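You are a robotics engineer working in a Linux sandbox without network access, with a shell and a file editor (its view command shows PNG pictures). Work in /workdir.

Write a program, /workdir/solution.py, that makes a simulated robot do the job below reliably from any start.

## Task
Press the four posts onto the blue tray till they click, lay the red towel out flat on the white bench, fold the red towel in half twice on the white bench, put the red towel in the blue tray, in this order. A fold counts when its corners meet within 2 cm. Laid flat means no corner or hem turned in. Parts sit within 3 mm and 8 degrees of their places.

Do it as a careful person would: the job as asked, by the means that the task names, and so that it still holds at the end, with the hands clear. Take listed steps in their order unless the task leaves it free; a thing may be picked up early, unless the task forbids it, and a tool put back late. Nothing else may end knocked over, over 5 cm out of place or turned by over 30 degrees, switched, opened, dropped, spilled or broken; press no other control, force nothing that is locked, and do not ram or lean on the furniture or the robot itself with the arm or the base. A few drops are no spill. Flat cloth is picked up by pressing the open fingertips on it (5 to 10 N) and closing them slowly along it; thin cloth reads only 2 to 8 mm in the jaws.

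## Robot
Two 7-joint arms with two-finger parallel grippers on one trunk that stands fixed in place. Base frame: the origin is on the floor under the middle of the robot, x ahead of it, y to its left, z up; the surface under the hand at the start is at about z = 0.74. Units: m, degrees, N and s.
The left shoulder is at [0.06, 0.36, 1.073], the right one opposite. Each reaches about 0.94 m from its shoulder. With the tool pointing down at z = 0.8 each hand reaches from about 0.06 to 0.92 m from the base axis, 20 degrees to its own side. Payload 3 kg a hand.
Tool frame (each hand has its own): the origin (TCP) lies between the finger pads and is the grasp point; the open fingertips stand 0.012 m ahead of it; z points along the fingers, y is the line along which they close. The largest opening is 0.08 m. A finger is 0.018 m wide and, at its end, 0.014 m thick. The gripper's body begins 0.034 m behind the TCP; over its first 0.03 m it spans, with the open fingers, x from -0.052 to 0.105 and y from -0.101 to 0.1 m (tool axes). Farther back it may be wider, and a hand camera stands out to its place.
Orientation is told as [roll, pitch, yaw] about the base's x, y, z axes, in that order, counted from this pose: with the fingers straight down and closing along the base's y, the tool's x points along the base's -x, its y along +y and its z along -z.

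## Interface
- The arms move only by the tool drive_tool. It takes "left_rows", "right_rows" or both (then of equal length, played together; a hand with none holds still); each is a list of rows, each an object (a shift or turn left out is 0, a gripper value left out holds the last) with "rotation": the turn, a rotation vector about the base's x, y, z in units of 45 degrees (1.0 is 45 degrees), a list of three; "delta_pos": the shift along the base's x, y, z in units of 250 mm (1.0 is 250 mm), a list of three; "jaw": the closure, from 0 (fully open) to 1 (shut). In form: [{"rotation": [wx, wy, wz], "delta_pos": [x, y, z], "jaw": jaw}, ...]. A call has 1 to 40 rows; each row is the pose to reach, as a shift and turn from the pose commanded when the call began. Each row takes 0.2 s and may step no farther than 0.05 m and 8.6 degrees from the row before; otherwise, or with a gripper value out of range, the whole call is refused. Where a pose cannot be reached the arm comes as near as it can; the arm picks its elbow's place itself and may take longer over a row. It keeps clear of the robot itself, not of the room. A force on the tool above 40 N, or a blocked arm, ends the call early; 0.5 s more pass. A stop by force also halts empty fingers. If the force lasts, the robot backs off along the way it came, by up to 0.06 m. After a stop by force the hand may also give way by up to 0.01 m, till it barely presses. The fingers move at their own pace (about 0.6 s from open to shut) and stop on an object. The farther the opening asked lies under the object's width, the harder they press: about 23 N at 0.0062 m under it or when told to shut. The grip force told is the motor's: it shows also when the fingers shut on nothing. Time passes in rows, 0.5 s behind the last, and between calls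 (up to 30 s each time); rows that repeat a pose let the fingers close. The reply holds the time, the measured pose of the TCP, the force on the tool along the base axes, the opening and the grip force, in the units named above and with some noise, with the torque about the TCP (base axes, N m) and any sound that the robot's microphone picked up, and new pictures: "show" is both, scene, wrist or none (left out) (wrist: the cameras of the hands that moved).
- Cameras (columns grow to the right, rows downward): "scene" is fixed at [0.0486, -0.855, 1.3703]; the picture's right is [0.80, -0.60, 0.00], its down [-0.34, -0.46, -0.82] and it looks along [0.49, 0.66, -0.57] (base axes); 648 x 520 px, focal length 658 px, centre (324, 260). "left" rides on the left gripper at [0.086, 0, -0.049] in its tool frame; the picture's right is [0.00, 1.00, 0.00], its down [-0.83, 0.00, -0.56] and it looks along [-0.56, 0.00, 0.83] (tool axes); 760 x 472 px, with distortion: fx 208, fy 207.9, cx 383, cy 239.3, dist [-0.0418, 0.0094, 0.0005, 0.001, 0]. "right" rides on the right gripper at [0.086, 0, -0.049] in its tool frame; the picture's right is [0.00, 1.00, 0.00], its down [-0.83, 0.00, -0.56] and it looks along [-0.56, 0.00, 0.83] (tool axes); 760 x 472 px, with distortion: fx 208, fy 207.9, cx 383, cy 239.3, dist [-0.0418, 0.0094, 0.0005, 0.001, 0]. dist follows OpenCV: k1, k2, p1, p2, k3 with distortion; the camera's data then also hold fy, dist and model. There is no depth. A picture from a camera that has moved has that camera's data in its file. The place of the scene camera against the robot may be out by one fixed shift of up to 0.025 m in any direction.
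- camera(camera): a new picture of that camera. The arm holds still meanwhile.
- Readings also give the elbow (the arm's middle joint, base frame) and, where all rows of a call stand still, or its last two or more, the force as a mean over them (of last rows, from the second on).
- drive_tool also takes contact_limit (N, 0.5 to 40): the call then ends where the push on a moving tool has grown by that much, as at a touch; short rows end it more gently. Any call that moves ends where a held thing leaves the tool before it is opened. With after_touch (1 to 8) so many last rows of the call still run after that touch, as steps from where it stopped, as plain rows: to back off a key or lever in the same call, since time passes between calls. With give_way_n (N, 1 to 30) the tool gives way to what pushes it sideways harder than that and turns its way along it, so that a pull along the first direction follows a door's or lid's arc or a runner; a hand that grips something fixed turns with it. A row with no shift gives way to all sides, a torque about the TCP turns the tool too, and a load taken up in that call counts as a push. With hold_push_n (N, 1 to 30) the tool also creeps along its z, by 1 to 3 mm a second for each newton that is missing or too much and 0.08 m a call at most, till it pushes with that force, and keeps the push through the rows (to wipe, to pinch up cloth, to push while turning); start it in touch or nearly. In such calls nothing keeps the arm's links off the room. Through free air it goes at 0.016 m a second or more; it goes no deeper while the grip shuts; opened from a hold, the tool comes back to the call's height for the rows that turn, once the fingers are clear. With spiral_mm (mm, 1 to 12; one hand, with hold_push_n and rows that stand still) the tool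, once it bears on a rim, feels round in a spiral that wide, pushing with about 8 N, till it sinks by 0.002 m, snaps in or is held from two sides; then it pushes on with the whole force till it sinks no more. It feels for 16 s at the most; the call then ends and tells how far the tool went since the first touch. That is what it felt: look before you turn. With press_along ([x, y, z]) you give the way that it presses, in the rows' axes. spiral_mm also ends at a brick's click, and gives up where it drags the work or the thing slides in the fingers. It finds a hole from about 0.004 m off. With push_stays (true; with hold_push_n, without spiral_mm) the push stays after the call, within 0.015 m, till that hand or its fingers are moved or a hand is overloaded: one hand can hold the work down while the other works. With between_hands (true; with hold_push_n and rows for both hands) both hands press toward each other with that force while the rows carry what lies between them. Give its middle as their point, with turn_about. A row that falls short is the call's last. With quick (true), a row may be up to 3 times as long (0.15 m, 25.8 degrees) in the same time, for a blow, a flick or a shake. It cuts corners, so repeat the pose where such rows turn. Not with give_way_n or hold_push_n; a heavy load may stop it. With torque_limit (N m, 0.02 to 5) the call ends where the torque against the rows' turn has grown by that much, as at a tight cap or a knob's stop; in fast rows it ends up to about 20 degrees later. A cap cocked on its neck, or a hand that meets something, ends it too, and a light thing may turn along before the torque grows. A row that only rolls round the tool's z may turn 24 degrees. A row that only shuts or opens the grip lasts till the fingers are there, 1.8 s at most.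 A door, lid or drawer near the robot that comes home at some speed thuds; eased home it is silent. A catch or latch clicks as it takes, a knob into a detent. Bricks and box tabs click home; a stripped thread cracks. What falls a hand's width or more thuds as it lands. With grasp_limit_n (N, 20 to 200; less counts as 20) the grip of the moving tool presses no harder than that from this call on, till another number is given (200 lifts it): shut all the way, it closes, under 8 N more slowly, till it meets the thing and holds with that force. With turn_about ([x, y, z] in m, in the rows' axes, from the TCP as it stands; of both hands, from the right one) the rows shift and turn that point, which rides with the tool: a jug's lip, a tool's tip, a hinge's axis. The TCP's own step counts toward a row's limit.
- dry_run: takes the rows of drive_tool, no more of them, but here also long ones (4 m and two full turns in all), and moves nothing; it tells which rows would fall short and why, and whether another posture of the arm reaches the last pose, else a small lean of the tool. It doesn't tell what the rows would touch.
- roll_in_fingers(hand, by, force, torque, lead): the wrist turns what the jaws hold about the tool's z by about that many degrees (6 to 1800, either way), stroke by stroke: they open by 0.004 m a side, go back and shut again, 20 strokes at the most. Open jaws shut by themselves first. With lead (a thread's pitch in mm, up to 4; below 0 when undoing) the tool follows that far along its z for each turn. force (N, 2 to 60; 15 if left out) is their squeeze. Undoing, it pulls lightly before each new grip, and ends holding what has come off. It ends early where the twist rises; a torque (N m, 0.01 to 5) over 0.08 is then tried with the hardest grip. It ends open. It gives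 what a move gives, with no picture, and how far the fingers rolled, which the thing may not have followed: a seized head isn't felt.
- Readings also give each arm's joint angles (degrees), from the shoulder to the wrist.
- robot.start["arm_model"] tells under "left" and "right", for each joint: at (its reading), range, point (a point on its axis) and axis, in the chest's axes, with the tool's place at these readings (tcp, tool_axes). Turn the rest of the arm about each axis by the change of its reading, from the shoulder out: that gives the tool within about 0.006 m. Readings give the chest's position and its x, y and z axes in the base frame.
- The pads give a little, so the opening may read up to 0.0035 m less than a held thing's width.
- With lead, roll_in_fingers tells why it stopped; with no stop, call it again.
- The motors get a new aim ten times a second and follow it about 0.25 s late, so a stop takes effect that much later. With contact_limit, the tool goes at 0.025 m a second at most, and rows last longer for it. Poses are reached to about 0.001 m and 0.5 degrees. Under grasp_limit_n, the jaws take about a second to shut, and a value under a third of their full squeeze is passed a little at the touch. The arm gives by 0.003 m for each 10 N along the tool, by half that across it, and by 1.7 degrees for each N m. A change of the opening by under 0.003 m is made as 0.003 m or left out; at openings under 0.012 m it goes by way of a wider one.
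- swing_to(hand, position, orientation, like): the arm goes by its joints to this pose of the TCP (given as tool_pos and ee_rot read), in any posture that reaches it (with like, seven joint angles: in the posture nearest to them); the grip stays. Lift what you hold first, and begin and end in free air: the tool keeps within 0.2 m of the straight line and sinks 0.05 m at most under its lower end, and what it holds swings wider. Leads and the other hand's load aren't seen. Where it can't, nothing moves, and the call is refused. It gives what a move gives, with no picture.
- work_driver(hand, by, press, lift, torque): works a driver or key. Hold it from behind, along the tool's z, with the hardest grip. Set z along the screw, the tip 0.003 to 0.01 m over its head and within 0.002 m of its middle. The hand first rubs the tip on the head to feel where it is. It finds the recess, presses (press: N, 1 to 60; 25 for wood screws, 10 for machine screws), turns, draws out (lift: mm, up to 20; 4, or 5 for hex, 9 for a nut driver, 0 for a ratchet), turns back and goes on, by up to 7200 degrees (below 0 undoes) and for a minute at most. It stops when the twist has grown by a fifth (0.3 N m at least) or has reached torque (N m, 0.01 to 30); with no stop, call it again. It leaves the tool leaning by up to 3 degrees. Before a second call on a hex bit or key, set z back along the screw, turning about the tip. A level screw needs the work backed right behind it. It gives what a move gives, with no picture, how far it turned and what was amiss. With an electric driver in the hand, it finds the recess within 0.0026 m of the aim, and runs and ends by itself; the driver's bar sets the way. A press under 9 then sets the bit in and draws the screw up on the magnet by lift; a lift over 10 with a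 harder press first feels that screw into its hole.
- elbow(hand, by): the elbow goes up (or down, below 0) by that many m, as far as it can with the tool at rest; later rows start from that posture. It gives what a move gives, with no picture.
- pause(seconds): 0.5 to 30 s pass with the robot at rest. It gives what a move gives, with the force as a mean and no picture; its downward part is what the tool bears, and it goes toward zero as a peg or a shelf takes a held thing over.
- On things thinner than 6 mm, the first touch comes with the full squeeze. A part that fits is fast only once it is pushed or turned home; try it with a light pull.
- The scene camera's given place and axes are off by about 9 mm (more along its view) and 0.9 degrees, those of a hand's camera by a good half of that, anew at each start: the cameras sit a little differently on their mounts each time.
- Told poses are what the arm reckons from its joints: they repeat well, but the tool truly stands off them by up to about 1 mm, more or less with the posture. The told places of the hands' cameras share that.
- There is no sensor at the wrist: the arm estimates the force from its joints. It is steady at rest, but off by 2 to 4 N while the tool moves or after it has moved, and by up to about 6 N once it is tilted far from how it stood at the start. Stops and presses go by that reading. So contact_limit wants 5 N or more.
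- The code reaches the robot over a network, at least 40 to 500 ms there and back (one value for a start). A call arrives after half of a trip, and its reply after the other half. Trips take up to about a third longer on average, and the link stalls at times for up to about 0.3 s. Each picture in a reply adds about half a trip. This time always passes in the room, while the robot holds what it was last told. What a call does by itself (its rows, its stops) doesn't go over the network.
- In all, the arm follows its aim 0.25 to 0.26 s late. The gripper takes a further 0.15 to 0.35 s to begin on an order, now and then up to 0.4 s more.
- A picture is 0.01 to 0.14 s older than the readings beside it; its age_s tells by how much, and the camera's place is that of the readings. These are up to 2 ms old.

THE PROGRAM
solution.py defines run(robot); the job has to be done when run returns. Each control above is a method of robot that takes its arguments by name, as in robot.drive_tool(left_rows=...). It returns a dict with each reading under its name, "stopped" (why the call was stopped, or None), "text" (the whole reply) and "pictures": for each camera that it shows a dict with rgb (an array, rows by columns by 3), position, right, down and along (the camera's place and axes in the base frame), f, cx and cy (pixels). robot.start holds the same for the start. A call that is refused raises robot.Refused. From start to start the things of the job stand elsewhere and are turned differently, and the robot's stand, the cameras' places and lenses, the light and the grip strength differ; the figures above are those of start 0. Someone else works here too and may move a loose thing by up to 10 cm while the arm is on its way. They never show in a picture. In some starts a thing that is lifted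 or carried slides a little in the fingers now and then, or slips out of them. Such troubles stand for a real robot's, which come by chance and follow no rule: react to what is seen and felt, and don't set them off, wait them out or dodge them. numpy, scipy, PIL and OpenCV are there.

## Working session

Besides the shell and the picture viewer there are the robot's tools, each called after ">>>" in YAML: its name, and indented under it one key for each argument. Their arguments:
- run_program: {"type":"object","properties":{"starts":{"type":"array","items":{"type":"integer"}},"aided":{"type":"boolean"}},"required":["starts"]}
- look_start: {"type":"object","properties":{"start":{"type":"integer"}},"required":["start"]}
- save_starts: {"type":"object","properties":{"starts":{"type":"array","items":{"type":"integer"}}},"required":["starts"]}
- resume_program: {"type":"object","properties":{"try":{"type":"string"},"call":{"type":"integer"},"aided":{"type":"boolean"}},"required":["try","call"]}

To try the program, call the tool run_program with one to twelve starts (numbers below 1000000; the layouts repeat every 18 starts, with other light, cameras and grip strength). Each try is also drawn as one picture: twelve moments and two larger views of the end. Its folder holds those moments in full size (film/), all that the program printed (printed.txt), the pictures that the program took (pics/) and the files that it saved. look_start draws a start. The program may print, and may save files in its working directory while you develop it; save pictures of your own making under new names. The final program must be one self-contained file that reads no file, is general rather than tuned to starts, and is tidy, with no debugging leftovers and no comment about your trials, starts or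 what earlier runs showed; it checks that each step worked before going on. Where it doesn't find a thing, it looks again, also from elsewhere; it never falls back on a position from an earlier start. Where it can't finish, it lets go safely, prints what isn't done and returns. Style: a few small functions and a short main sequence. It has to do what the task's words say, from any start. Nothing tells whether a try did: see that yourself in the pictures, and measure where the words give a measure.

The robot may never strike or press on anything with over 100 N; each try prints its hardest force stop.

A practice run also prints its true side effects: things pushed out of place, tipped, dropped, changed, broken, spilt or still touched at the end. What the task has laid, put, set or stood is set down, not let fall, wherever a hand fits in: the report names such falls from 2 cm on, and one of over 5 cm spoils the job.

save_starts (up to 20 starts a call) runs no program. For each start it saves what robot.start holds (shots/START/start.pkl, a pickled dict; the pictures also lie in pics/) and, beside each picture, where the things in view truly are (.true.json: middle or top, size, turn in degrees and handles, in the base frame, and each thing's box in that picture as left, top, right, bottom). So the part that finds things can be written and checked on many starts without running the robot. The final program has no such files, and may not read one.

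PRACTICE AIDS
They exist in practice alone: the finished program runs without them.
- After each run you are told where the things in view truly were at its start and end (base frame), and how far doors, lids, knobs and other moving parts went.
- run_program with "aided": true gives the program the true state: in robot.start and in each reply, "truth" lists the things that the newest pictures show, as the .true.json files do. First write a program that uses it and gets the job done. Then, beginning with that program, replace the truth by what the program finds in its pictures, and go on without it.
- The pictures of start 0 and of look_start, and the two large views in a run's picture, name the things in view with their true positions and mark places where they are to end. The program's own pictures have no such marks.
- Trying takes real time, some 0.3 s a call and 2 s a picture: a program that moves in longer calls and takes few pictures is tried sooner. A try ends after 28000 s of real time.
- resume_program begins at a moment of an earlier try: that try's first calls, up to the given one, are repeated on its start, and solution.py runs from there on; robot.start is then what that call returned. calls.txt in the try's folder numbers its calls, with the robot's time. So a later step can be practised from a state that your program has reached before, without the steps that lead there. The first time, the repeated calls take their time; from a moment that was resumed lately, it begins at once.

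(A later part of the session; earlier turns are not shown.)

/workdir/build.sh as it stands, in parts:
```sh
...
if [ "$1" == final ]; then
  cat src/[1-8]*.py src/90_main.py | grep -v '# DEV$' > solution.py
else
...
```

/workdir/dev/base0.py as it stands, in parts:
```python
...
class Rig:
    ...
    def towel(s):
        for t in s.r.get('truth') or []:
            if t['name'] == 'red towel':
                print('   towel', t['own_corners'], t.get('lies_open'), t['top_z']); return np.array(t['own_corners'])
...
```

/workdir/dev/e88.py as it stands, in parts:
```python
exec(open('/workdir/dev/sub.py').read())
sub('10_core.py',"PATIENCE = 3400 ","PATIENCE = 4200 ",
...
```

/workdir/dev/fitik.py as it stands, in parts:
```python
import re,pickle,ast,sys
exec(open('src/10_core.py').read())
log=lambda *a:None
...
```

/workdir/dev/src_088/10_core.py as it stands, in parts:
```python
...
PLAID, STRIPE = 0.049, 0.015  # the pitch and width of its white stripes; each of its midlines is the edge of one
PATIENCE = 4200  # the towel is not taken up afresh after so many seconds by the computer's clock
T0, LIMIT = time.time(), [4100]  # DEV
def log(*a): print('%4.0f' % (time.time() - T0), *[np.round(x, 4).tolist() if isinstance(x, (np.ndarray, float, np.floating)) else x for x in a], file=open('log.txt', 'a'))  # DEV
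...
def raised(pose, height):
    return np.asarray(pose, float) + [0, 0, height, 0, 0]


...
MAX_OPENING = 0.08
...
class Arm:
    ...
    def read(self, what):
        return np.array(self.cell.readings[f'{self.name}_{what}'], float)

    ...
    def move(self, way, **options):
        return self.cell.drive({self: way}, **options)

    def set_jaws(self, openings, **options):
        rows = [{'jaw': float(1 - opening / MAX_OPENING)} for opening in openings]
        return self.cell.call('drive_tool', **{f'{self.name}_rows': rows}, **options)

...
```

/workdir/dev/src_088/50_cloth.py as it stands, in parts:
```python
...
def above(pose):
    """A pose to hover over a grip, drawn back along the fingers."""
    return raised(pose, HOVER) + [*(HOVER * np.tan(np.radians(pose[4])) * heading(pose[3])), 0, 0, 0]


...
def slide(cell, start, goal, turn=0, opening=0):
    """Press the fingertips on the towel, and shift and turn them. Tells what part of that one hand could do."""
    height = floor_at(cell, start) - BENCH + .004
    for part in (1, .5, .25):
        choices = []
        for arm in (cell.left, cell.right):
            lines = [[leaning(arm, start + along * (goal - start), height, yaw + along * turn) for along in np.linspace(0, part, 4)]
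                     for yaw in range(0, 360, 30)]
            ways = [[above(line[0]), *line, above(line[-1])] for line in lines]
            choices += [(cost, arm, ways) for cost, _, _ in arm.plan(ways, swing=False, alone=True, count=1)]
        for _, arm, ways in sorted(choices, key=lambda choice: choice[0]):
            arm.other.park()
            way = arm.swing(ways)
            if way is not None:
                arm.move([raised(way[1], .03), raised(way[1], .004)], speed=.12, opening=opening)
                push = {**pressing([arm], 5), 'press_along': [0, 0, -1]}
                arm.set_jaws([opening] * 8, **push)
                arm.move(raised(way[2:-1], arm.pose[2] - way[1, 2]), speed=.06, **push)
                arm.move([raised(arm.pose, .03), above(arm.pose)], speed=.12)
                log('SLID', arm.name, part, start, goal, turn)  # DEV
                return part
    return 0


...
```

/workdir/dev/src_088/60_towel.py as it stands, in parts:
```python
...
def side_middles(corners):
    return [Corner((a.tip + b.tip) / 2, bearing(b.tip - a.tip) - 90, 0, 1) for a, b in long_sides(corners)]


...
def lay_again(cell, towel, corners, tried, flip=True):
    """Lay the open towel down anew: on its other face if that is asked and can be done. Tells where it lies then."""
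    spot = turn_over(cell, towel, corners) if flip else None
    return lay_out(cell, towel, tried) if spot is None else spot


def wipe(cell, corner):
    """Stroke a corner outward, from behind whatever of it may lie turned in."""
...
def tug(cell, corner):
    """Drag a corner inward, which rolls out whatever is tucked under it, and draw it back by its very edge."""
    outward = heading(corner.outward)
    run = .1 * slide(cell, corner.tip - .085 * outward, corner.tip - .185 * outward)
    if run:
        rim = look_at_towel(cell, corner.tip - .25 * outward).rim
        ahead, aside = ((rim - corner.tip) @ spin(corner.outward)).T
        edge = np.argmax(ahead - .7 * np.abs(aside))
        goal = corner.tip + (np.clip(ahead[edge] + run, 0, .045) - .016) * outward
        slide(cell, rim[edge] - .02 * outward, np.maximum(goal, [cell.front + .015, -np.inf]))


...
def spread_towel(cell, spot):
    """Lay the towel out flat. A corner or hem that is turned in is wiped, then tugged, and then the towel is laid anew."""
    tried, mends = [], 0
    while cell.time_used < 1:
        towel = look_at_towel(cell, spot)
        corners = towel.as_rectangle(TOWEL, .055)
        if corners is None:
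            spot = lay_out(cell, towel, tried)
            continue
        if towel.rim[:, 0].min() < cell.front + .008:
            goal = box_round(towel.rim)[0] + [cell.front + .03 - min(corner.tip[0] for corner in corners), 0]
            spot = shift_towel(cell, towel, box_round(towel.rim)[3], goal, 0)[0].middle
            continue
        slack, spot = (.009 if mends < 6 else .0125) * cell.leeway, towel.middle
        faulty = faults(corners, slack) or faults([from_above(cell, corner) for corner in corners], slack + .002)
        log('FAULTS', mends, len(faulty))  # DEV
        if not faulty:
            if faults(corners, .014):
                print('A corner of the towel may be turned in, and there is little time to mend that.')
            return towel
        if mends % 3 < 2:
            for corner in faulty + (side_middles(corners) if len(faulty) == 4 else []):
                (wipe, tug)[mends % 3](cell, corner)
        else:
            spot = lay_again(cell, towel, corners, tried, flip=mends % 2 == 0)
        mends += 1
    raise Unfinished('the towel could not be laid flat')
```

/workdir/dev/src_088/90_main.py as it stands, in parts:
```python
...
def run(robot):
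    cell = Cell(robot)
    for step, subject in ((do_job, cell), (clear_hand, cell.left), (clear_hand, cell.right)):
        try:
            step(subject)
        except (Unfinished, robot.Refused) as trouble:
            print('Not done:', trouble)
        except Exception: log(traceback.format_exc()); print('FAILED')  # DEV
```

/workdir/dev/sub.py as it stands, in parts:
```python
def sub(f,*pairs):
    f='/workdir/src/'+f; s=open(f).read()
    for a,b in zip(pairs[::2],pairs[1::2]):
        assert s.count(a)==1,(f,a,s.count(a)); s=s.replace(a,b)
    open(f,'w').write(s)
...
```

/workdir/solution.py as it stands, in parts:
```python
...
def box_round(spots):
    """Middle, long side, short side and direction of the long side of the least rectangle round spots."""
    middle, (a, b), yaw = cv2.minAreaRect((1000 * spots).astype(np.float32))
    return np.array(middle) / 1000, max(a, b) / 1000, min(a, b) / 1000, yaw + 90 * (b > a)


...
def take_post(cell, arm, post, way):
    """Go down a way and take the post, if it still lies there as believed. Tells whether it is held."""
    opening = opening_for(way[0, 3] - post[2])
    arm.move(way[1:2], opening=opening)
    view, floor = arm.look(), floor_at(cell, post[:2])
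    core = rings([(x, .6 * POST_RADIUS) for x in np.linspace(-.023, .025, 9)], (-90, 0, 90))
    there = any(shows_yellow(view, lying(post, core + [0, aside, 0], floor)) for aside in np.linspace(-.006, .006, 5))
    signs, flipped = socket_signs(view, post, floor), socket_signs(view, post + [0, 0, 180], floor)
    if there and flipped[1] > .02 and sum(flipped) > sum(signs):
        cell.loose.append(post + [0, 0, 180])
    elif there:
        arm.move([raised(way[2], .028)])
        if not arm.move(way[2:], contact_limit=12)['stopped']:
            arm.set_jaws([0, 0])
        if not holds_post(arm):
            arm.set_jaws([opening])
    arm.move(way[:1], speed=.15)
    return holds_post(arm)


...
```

View /workdir/dev/s88_close.jpg

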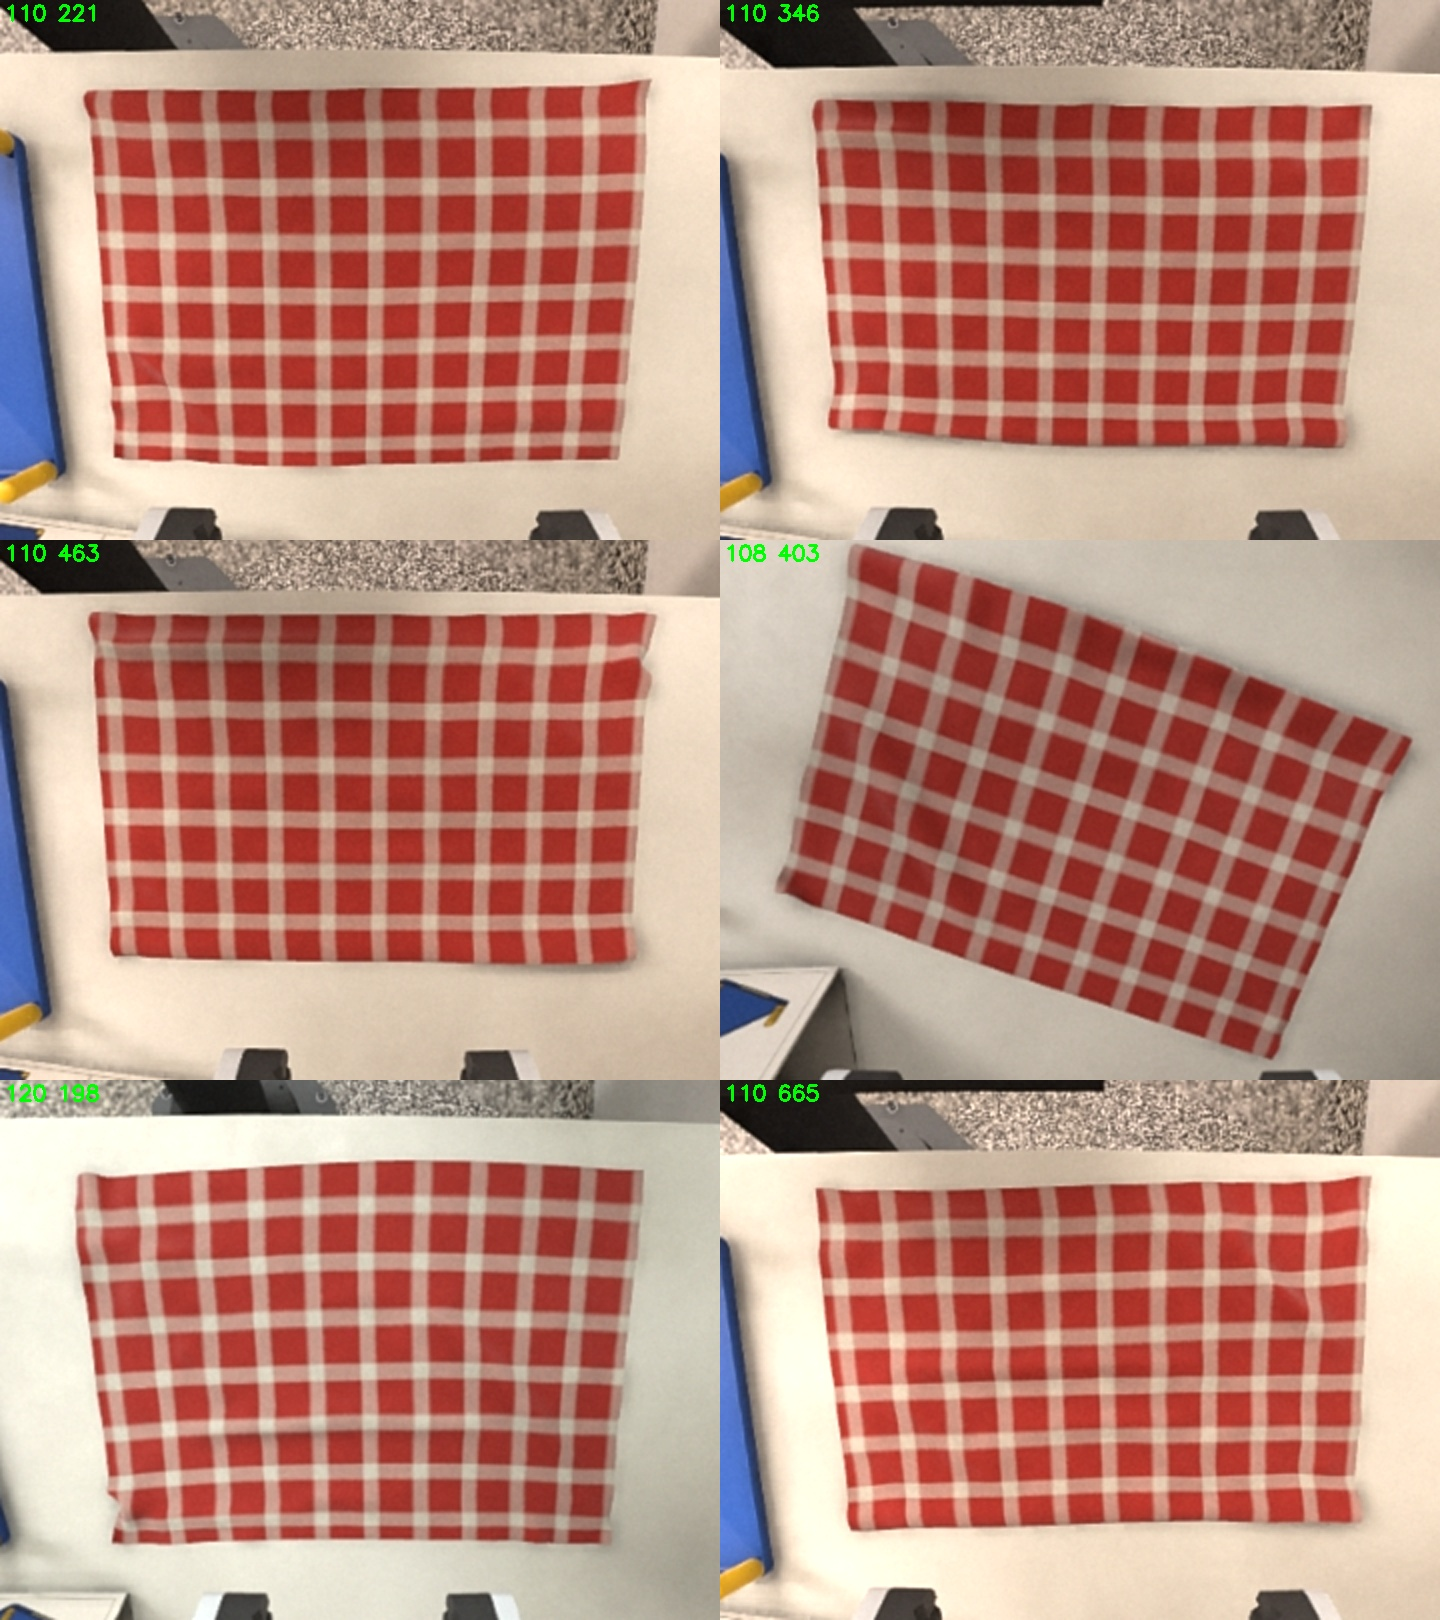

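View /workdir/dev/s88_119.jpg

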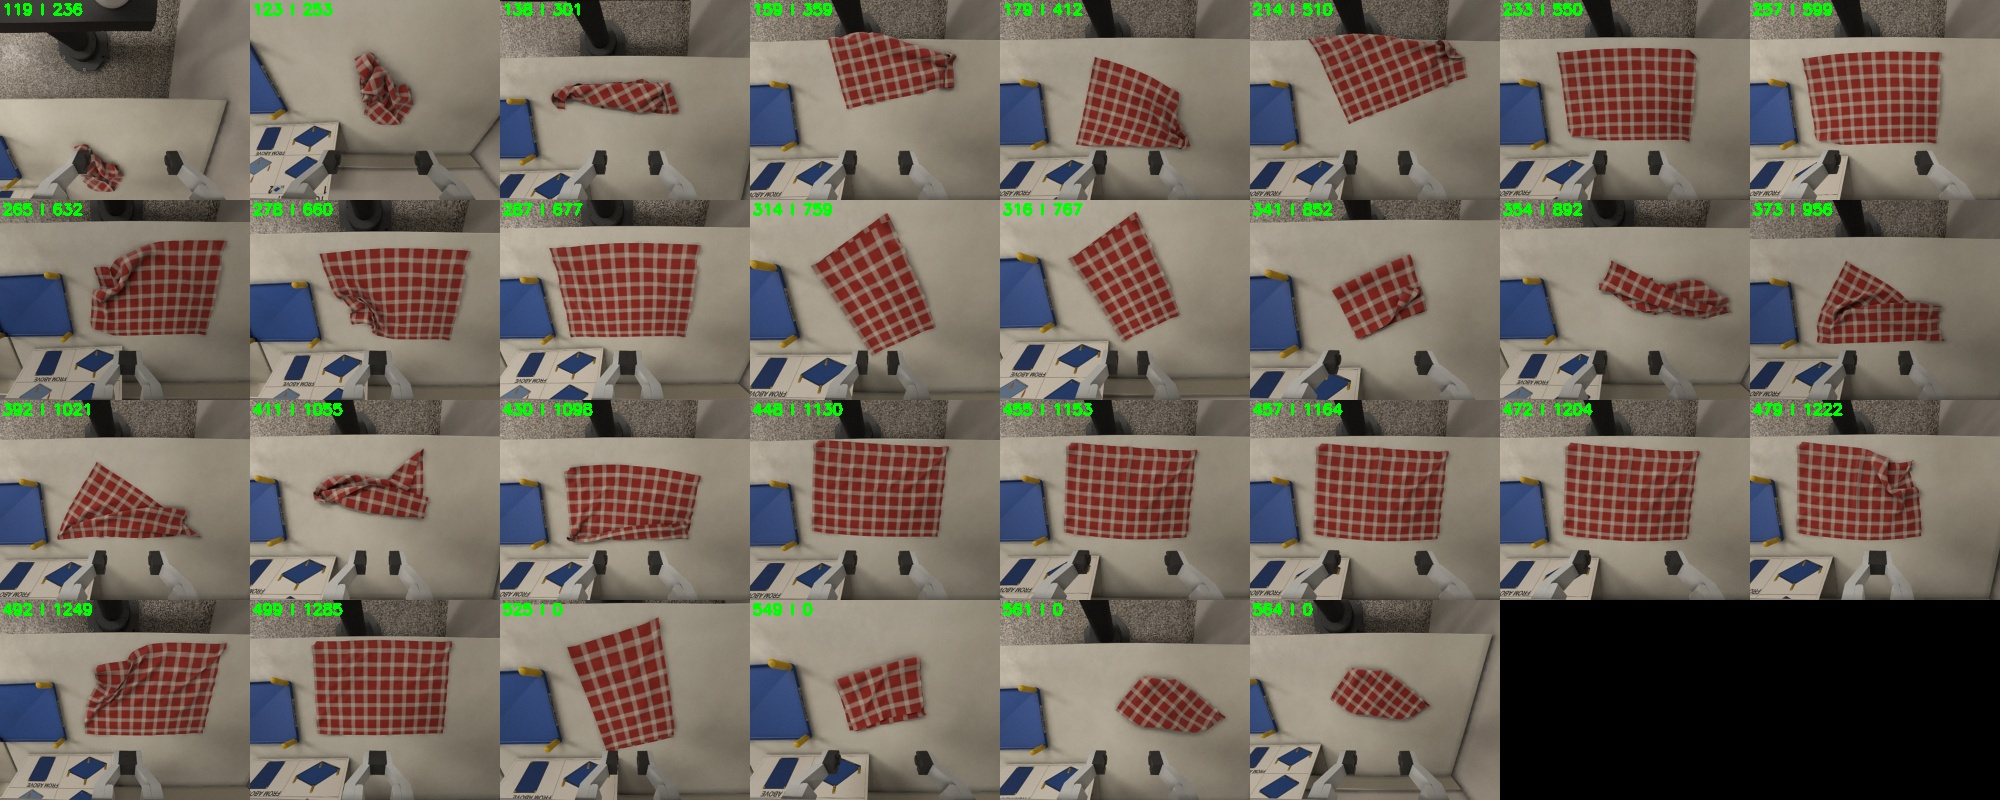

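View /workdir/dev/s88_122.jpg

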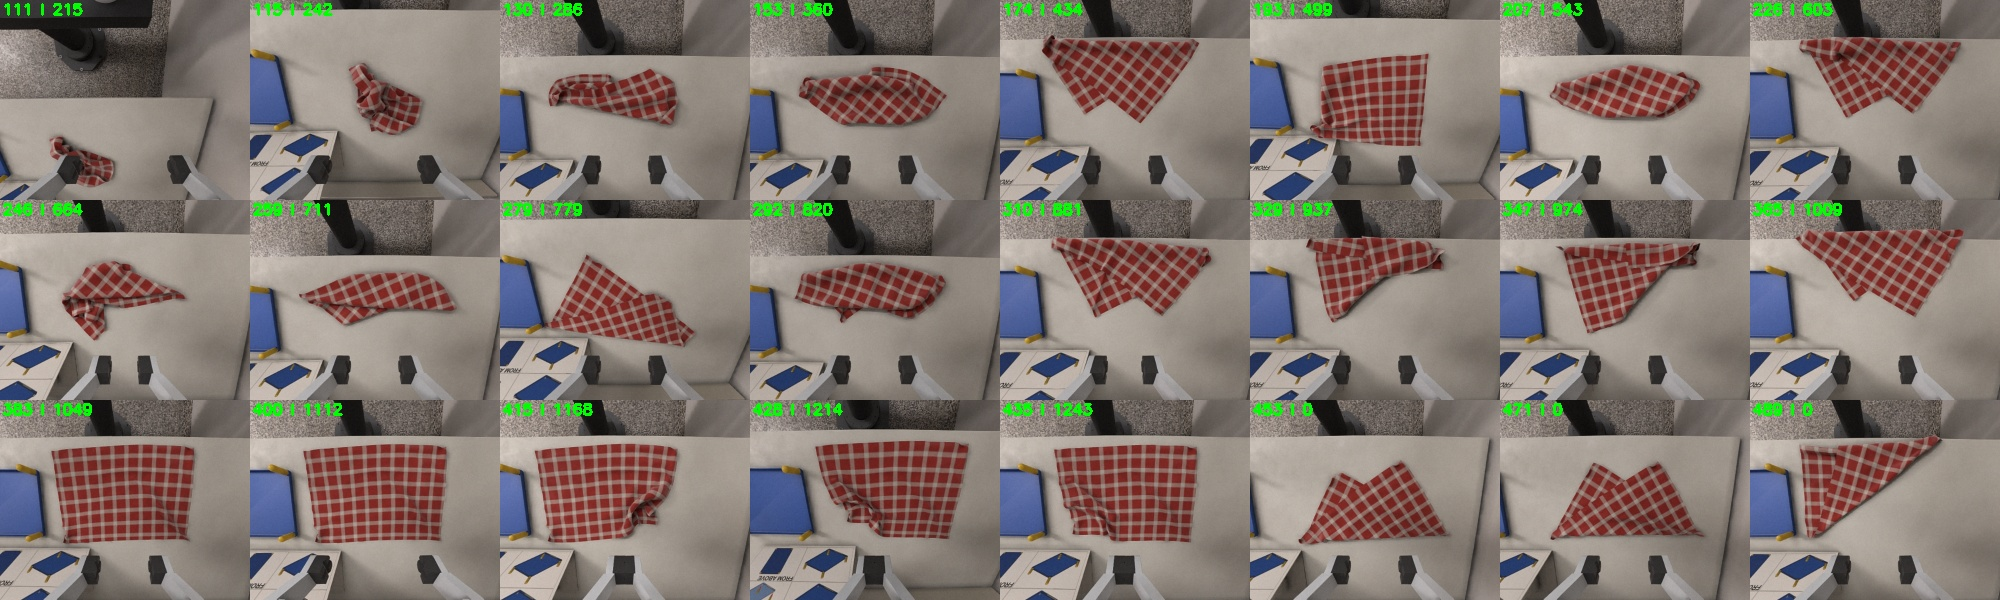

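View /workdir/dev/s88_125.jpg

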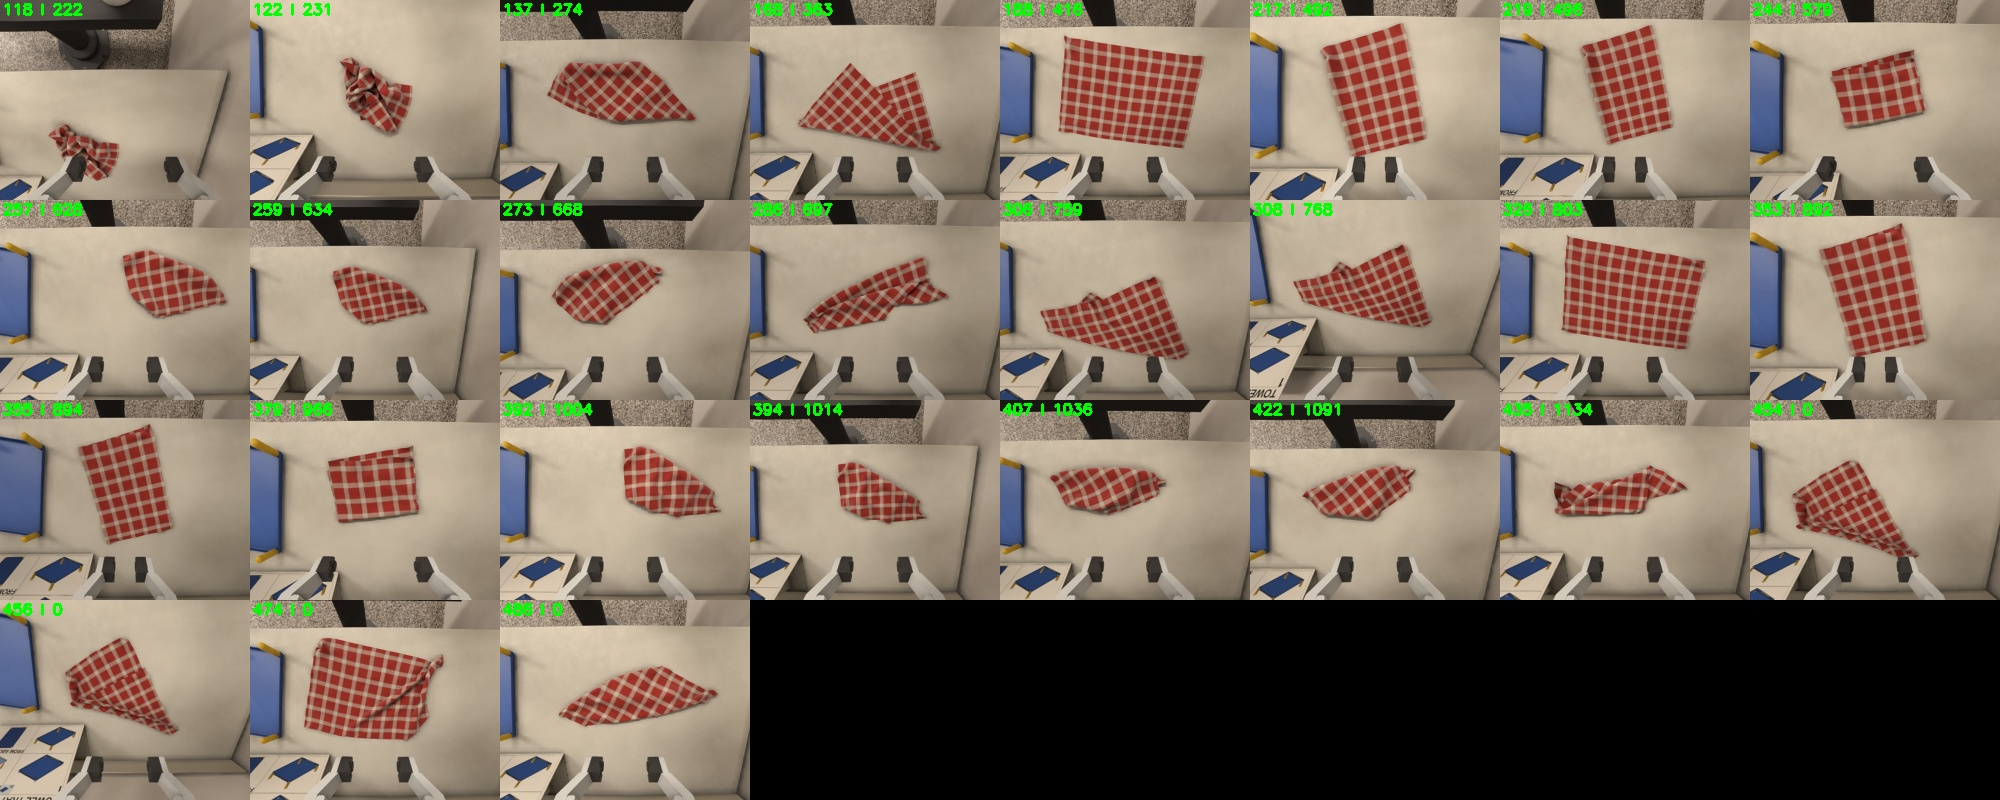

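View /workdir/dev/s88_112.jpg

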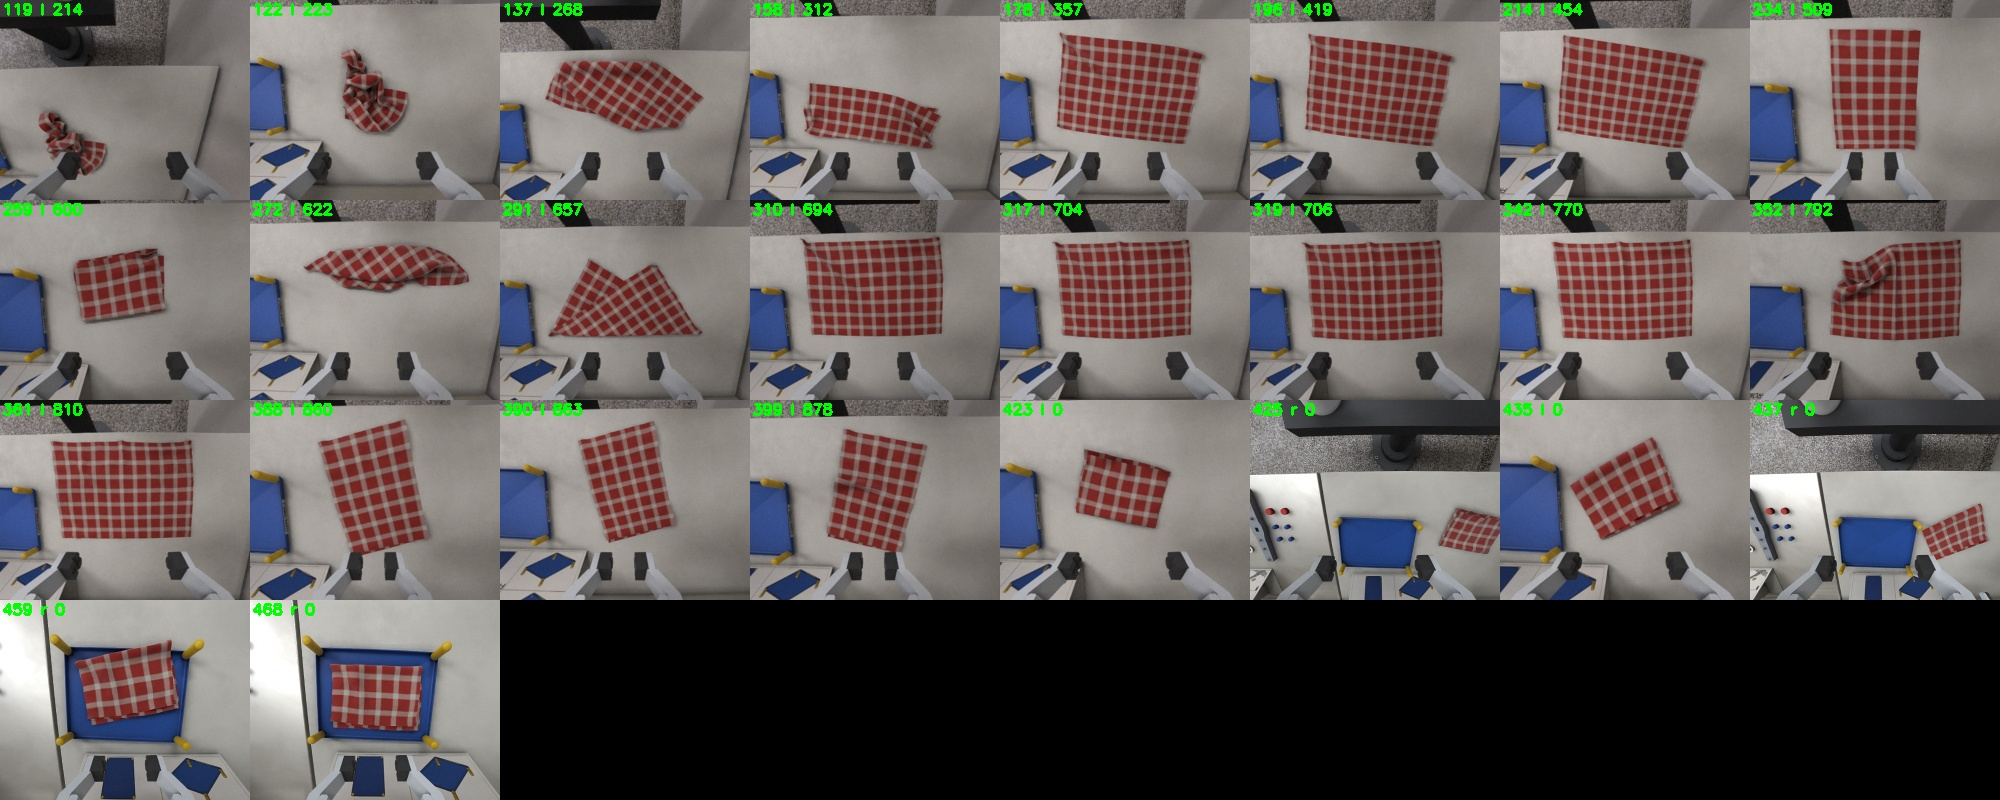

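```bash
cd /workdir && cp solution.py dev/solution_088.py && python3 - <<'E'
exec(open('/workdir/dev/sub.py').read())
sub('src/60_towel.py',
"""            goal = box_round(towel.rim)[0] + [cell.front + .03 - min(corner.tip[0] for corner in corners), 0]
""",
"""            nearest = min(towel.rim[:, 0].min(), *(corner.tip[0] for corner in corners))
            goal = box_round(towel.rim)[0] + [cell.front + .03 - nearest, 0]
""")
sub('src/60_towel.py',
"""        if mends % 3 < 2:
            for corner in faulty + (side_middles(corners) if len(faulty) == 4 else []):
                (wipe, tug)[mends % 3](cell, corner)
        else:
            spot = lay_again(cell, towel, corners, tried, flip=mends % 2 == 0)
""",
"""        if mends % 3 == 2:
            spot = lay_again(cell, towel, corners, tried, flip=mends % 2 == 0)
        elif len(faulty) < 4:
            for corner in faulty:
                (wipe, tug)[mends % 3](cell, corner)
        elif mends % 3 == 0:
            for place in faulty + side_middles(corners):
                wipe(cell, place)
""")
sub('src/60_towel.py',
"""Lay the towel out flat. A corner or hem that is turned in is wiped, then tugged, and then the towel is laid anew.""",
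"""Lay the towel out flat. What is turned in is wiped, then tugged unless it is a whole hem, and then the towel is laid anew.""")
sub('src/60_towel.py',
"""Drag a corner inward, which rolls out whatever is tucked under it, and draw it back by its very edge.""",
"""Drag a corner inward, to roll out what is curled there, and draw it back by its very edge.""")
sub('src/50_cloth.py',
"""                arm.move([raised(way[1], .03), raised(way[1], .004)], speed=.12, opening=opening)
""",
"""                arm.set_jaws([opening])
                arm.move([raised(way[1], .03), raised(way[1], .004)], speed=.12)
""")
sub('src/50_cloth.py',
"""                arm.move([raised(arm.pose, .03), above(arm.pose)], speed=.12)
                log('SLID'""",
"""                arm.move([raised(arm.pose, .03), above(arm.pose)], speed=.12)
                arm.set_jaws([MAX_OPENING])
                log('SLID'""")
sub('src/90_main.py',"(clear_hand, cell.left), (clear_hand, cell.right)","(clear_hand, cell.right), (clear_hand, cell.left)")
sub('src/10_core.py',"PATIENCE = 4200","PATIENCE = 22000")
E
./build.sh final && python3 dev/lint.py | cut -c1-200; diff dev/solution_088.py solution.py; cat dev/e88.py; grep -n "set_jaws" solution.py
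```

```text
1865 solution.py
unused top []
Unfinished unused methods []
Arm unused methods []
Cell unused methods []
View unused methods []
Outline unused methods []
Hold unused methods []
CreaseHold unused methods []
EndHold unused methods []
unused attrs set()
aim undefined set() unused {'skew'}
[(562, '    shade = np.log(view.sample(level_grid(xs, np.arange(y - .25, y + .25, .004)))[..., 1] + 5)'), (566, '    seen = np.median(shade, axis=1) > np.log(6)'), (573, '    shade = np.log(view.sampl
exec(open('/workdir/dev/sub.py').read())
sub('10_core.py',"PATIENCE = 3400 ","PATIENCE = 4200 ",
'''        return (time.time() - self.began) / PATIENCE
''','''        return (time.time() - self.began) / PATIENCE

    @property
    def leeway(self):
        """By what factor a flaw may exceed its limit: the less time there is to mend it, the more."""
        return 1 + min(self.time_used, 1) ** 3
''')
# slide moves up to the cloth section
s=open('/workdir/src/70_fold.py').read(); i=s.index('def slide('); j=s.index('def shift_towel(')
body=s[i:j]; open('/workdir/src/70_fold.py','w').write(s[:i]+s[j:])
body=body.replace('def slide(cell, start, goal, turn):','def slide(cell, start, goal, turn=0, opening=0):').replace(
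 '"""Press the open fingertips on the towel\'s middle, and shift and turn it. Tells what part of that one hand could do."""',
 '"""Press the fingertips on the towel, and shift and turn them. Tells what part of that one hand could do."""').replace(
 'speed=.12, opening=MAX_OPENING)','speed=.12, opening=opening)').replace('[MAX_OPENING] * 8','[opening] * 8').replace(
 "    raise Unfinished('the towel lies out of reach')\n","    return 0\n")
sub('50_cloth.py','def plan_together(',body+'def plan_together(')
sub('70_fold.py',"    part = slide(cell, middle + lead, goal + lead, 1.05 * turn)\n",
"""    part = slide(cell, middle + lead, goal + lead, 1.05 * turn, MAX_OPENING)
    if not part:
        raise Unfinished('the towel lies out of reach')
""",
"""    sides = [Corner((a.tip + b.tip) / 2, bearing(b.tip - a.tip) - 90, 0, 1) for a, b in (corners[1:3], [corners[3], corners[0]])]
    options = []
    for (across, shared), side in itertools.product(both_hands(cell, [(middle, CreaseHold.pinch) for middle in sides]), (90, -90)):
""","""    options, places = [], [(middle, CreaseHold.pinch) for middle in side_middles(corners)]
    for (across, shared), side in itertools.product(both_hands(cell, places), (90, -90)):
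""")
cut('70_fold.py',"def corners_meet(","def fold_towel(","")
sub('70_fold.py',"""            if held and corners_meet(cell, flaw_of_fold(hold, size, towel, folded)):
                return folded, hold.crease
""","""            flaw = flaw_of_fold(hold, size, towel, folded)
            if held and flaw < cell.leeway:
                if flaw > 1.3:
                    print('The corners of a fold may not quite meet, and there is little time to make it again.')
                return folded, hold.crease
""",
"""Returns its outline and the way that the crease faces, or None.\"\"\"""","""Returns its outline and the way that the crease faces; or None, with a poor fold pulled open.\"\"\"""")
sub('60_towel.py','''    for _ in range(6):
        view = look_down(cell, spot, distance)
        towel = Outline(cell, view) if view else None
        if towel and towel.area > .01 and not towel.cut.any() and np.linalg.norm(towel.middle - spot) < .15:
''','''    for look in range(8):
        view = look_down(cell, spot, distance)
        towel = Outline(cell, view) if view else None
        if towel and towel.area > .01 and (look > 4 or not towel.cut.any() and np.linalg.norm(towel.middle - spot) < .15):
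''','''            spot, distance = towel.middle, min(distance + .05, .5)
''','''            unseen = towel.rim[towel.cut].mean(0) if towel.cut.any() else towel.middle
            spot, distance = .85 * towel.middle + .15 * unseen, min(distance + .05, .5)
''',
'''def turn_over(''','''def long_sides(corners):
    return corners[1:3], [corners[3], corners[0]]


def side_middles(corners):
    return [Corner((a.tip + b.tip) / 2, bearing(b.tip - a.tip) - 90, 0, 1) for a, b in long_sides(corners)]


def turn_over(''',
"for pair in (corners[1:3], [corners[3], corners[0]])\n","for pair in long_sides(corners)\n",
'''def from_above(''','''def tug(cell, corner):
    """Drag a corner inward, which rolls out whatever is tucked under it, and draw it back by its very edge."""
    outward = heading(corner.outward)
    run = .1 * slide(cell, corner.tip - .085 * outward, corner.tip - .185 * outward)
    if run:
        rim = look_at_towel(cell, corner.tip - .25 * outward).rim
        ahead, aside = ((rim - corner.tip) @ spin(corner.outward)).T
        edge = np.argmax(ahead - .7 * np.abs(aside))
        goal = corner.tip + (np.clip(ahead[edge] + run, 0, .045) - .016) * outward
        slide(cell, rim[edge] - .02 * outward, np.maximum(goal, [cell.front + .015, -np.inf]))


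def from_above(''',
'''        slack, spot = .009 if mends < 4 else .0125, towel.middle
''','''        slack, spot = (.009 if mends < 6 else .0125) * cell.leeway, towel.middle
''',
'''        if not faulty:
            return towel
        mends += 1
        if mends % 2:
            for corner in faulty:
                wipe(cell, corner)
        else:
            spot = lay_again(cell, towel, corners, tried, flip=mends % 4 > 0)
''','''        if not faulty:
            if faults(corners, .014):
                print('A corner of the towel may be turned in, and there is little time to mend that.')
            return towel
        if mends % 3 < 2:
            for corner in faulty + (side_middles(corners) if len(faulty) == 4 else []):
                (wipe, tug)[mends % 3](cell, corner)
        else:
            spot = lay_again(cell, towel, corners, tried, flip=mends % 2 == 0)
        mends += 1
''',
'''    """Lay the towel out flat, with no corner or hem turned in."""''','''    """Lay the towel out flat. A corner or hem that is turned in is wiped, then tugged, and then the towel is laid anew."""''')
261:    def set_jaws(self, openings, **options):
725:            arm.set_jaws([0, 0])
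727:            arm.set_jaws([opening])
746:            arm.set_jaws([opening_for(flip) - .012, opening_for(flip)])
794:            arm.set_jaws([.034, .034])
1067:                arm.set_jaws([opening] * 8, **push)
1380:    arm.other.set_jaws([MAX_OPENING / 2])
1854:        arm.set_jaws([POST_OPENING] * 2)
Traceback (most recent call last):
  File "<stdin>", line 2, in <module>
  File "<string>", line 2, in sub
FileNotFoundError: [Errno 2] No such file or directory: '/workdir/src/src/60_towel.py'
```

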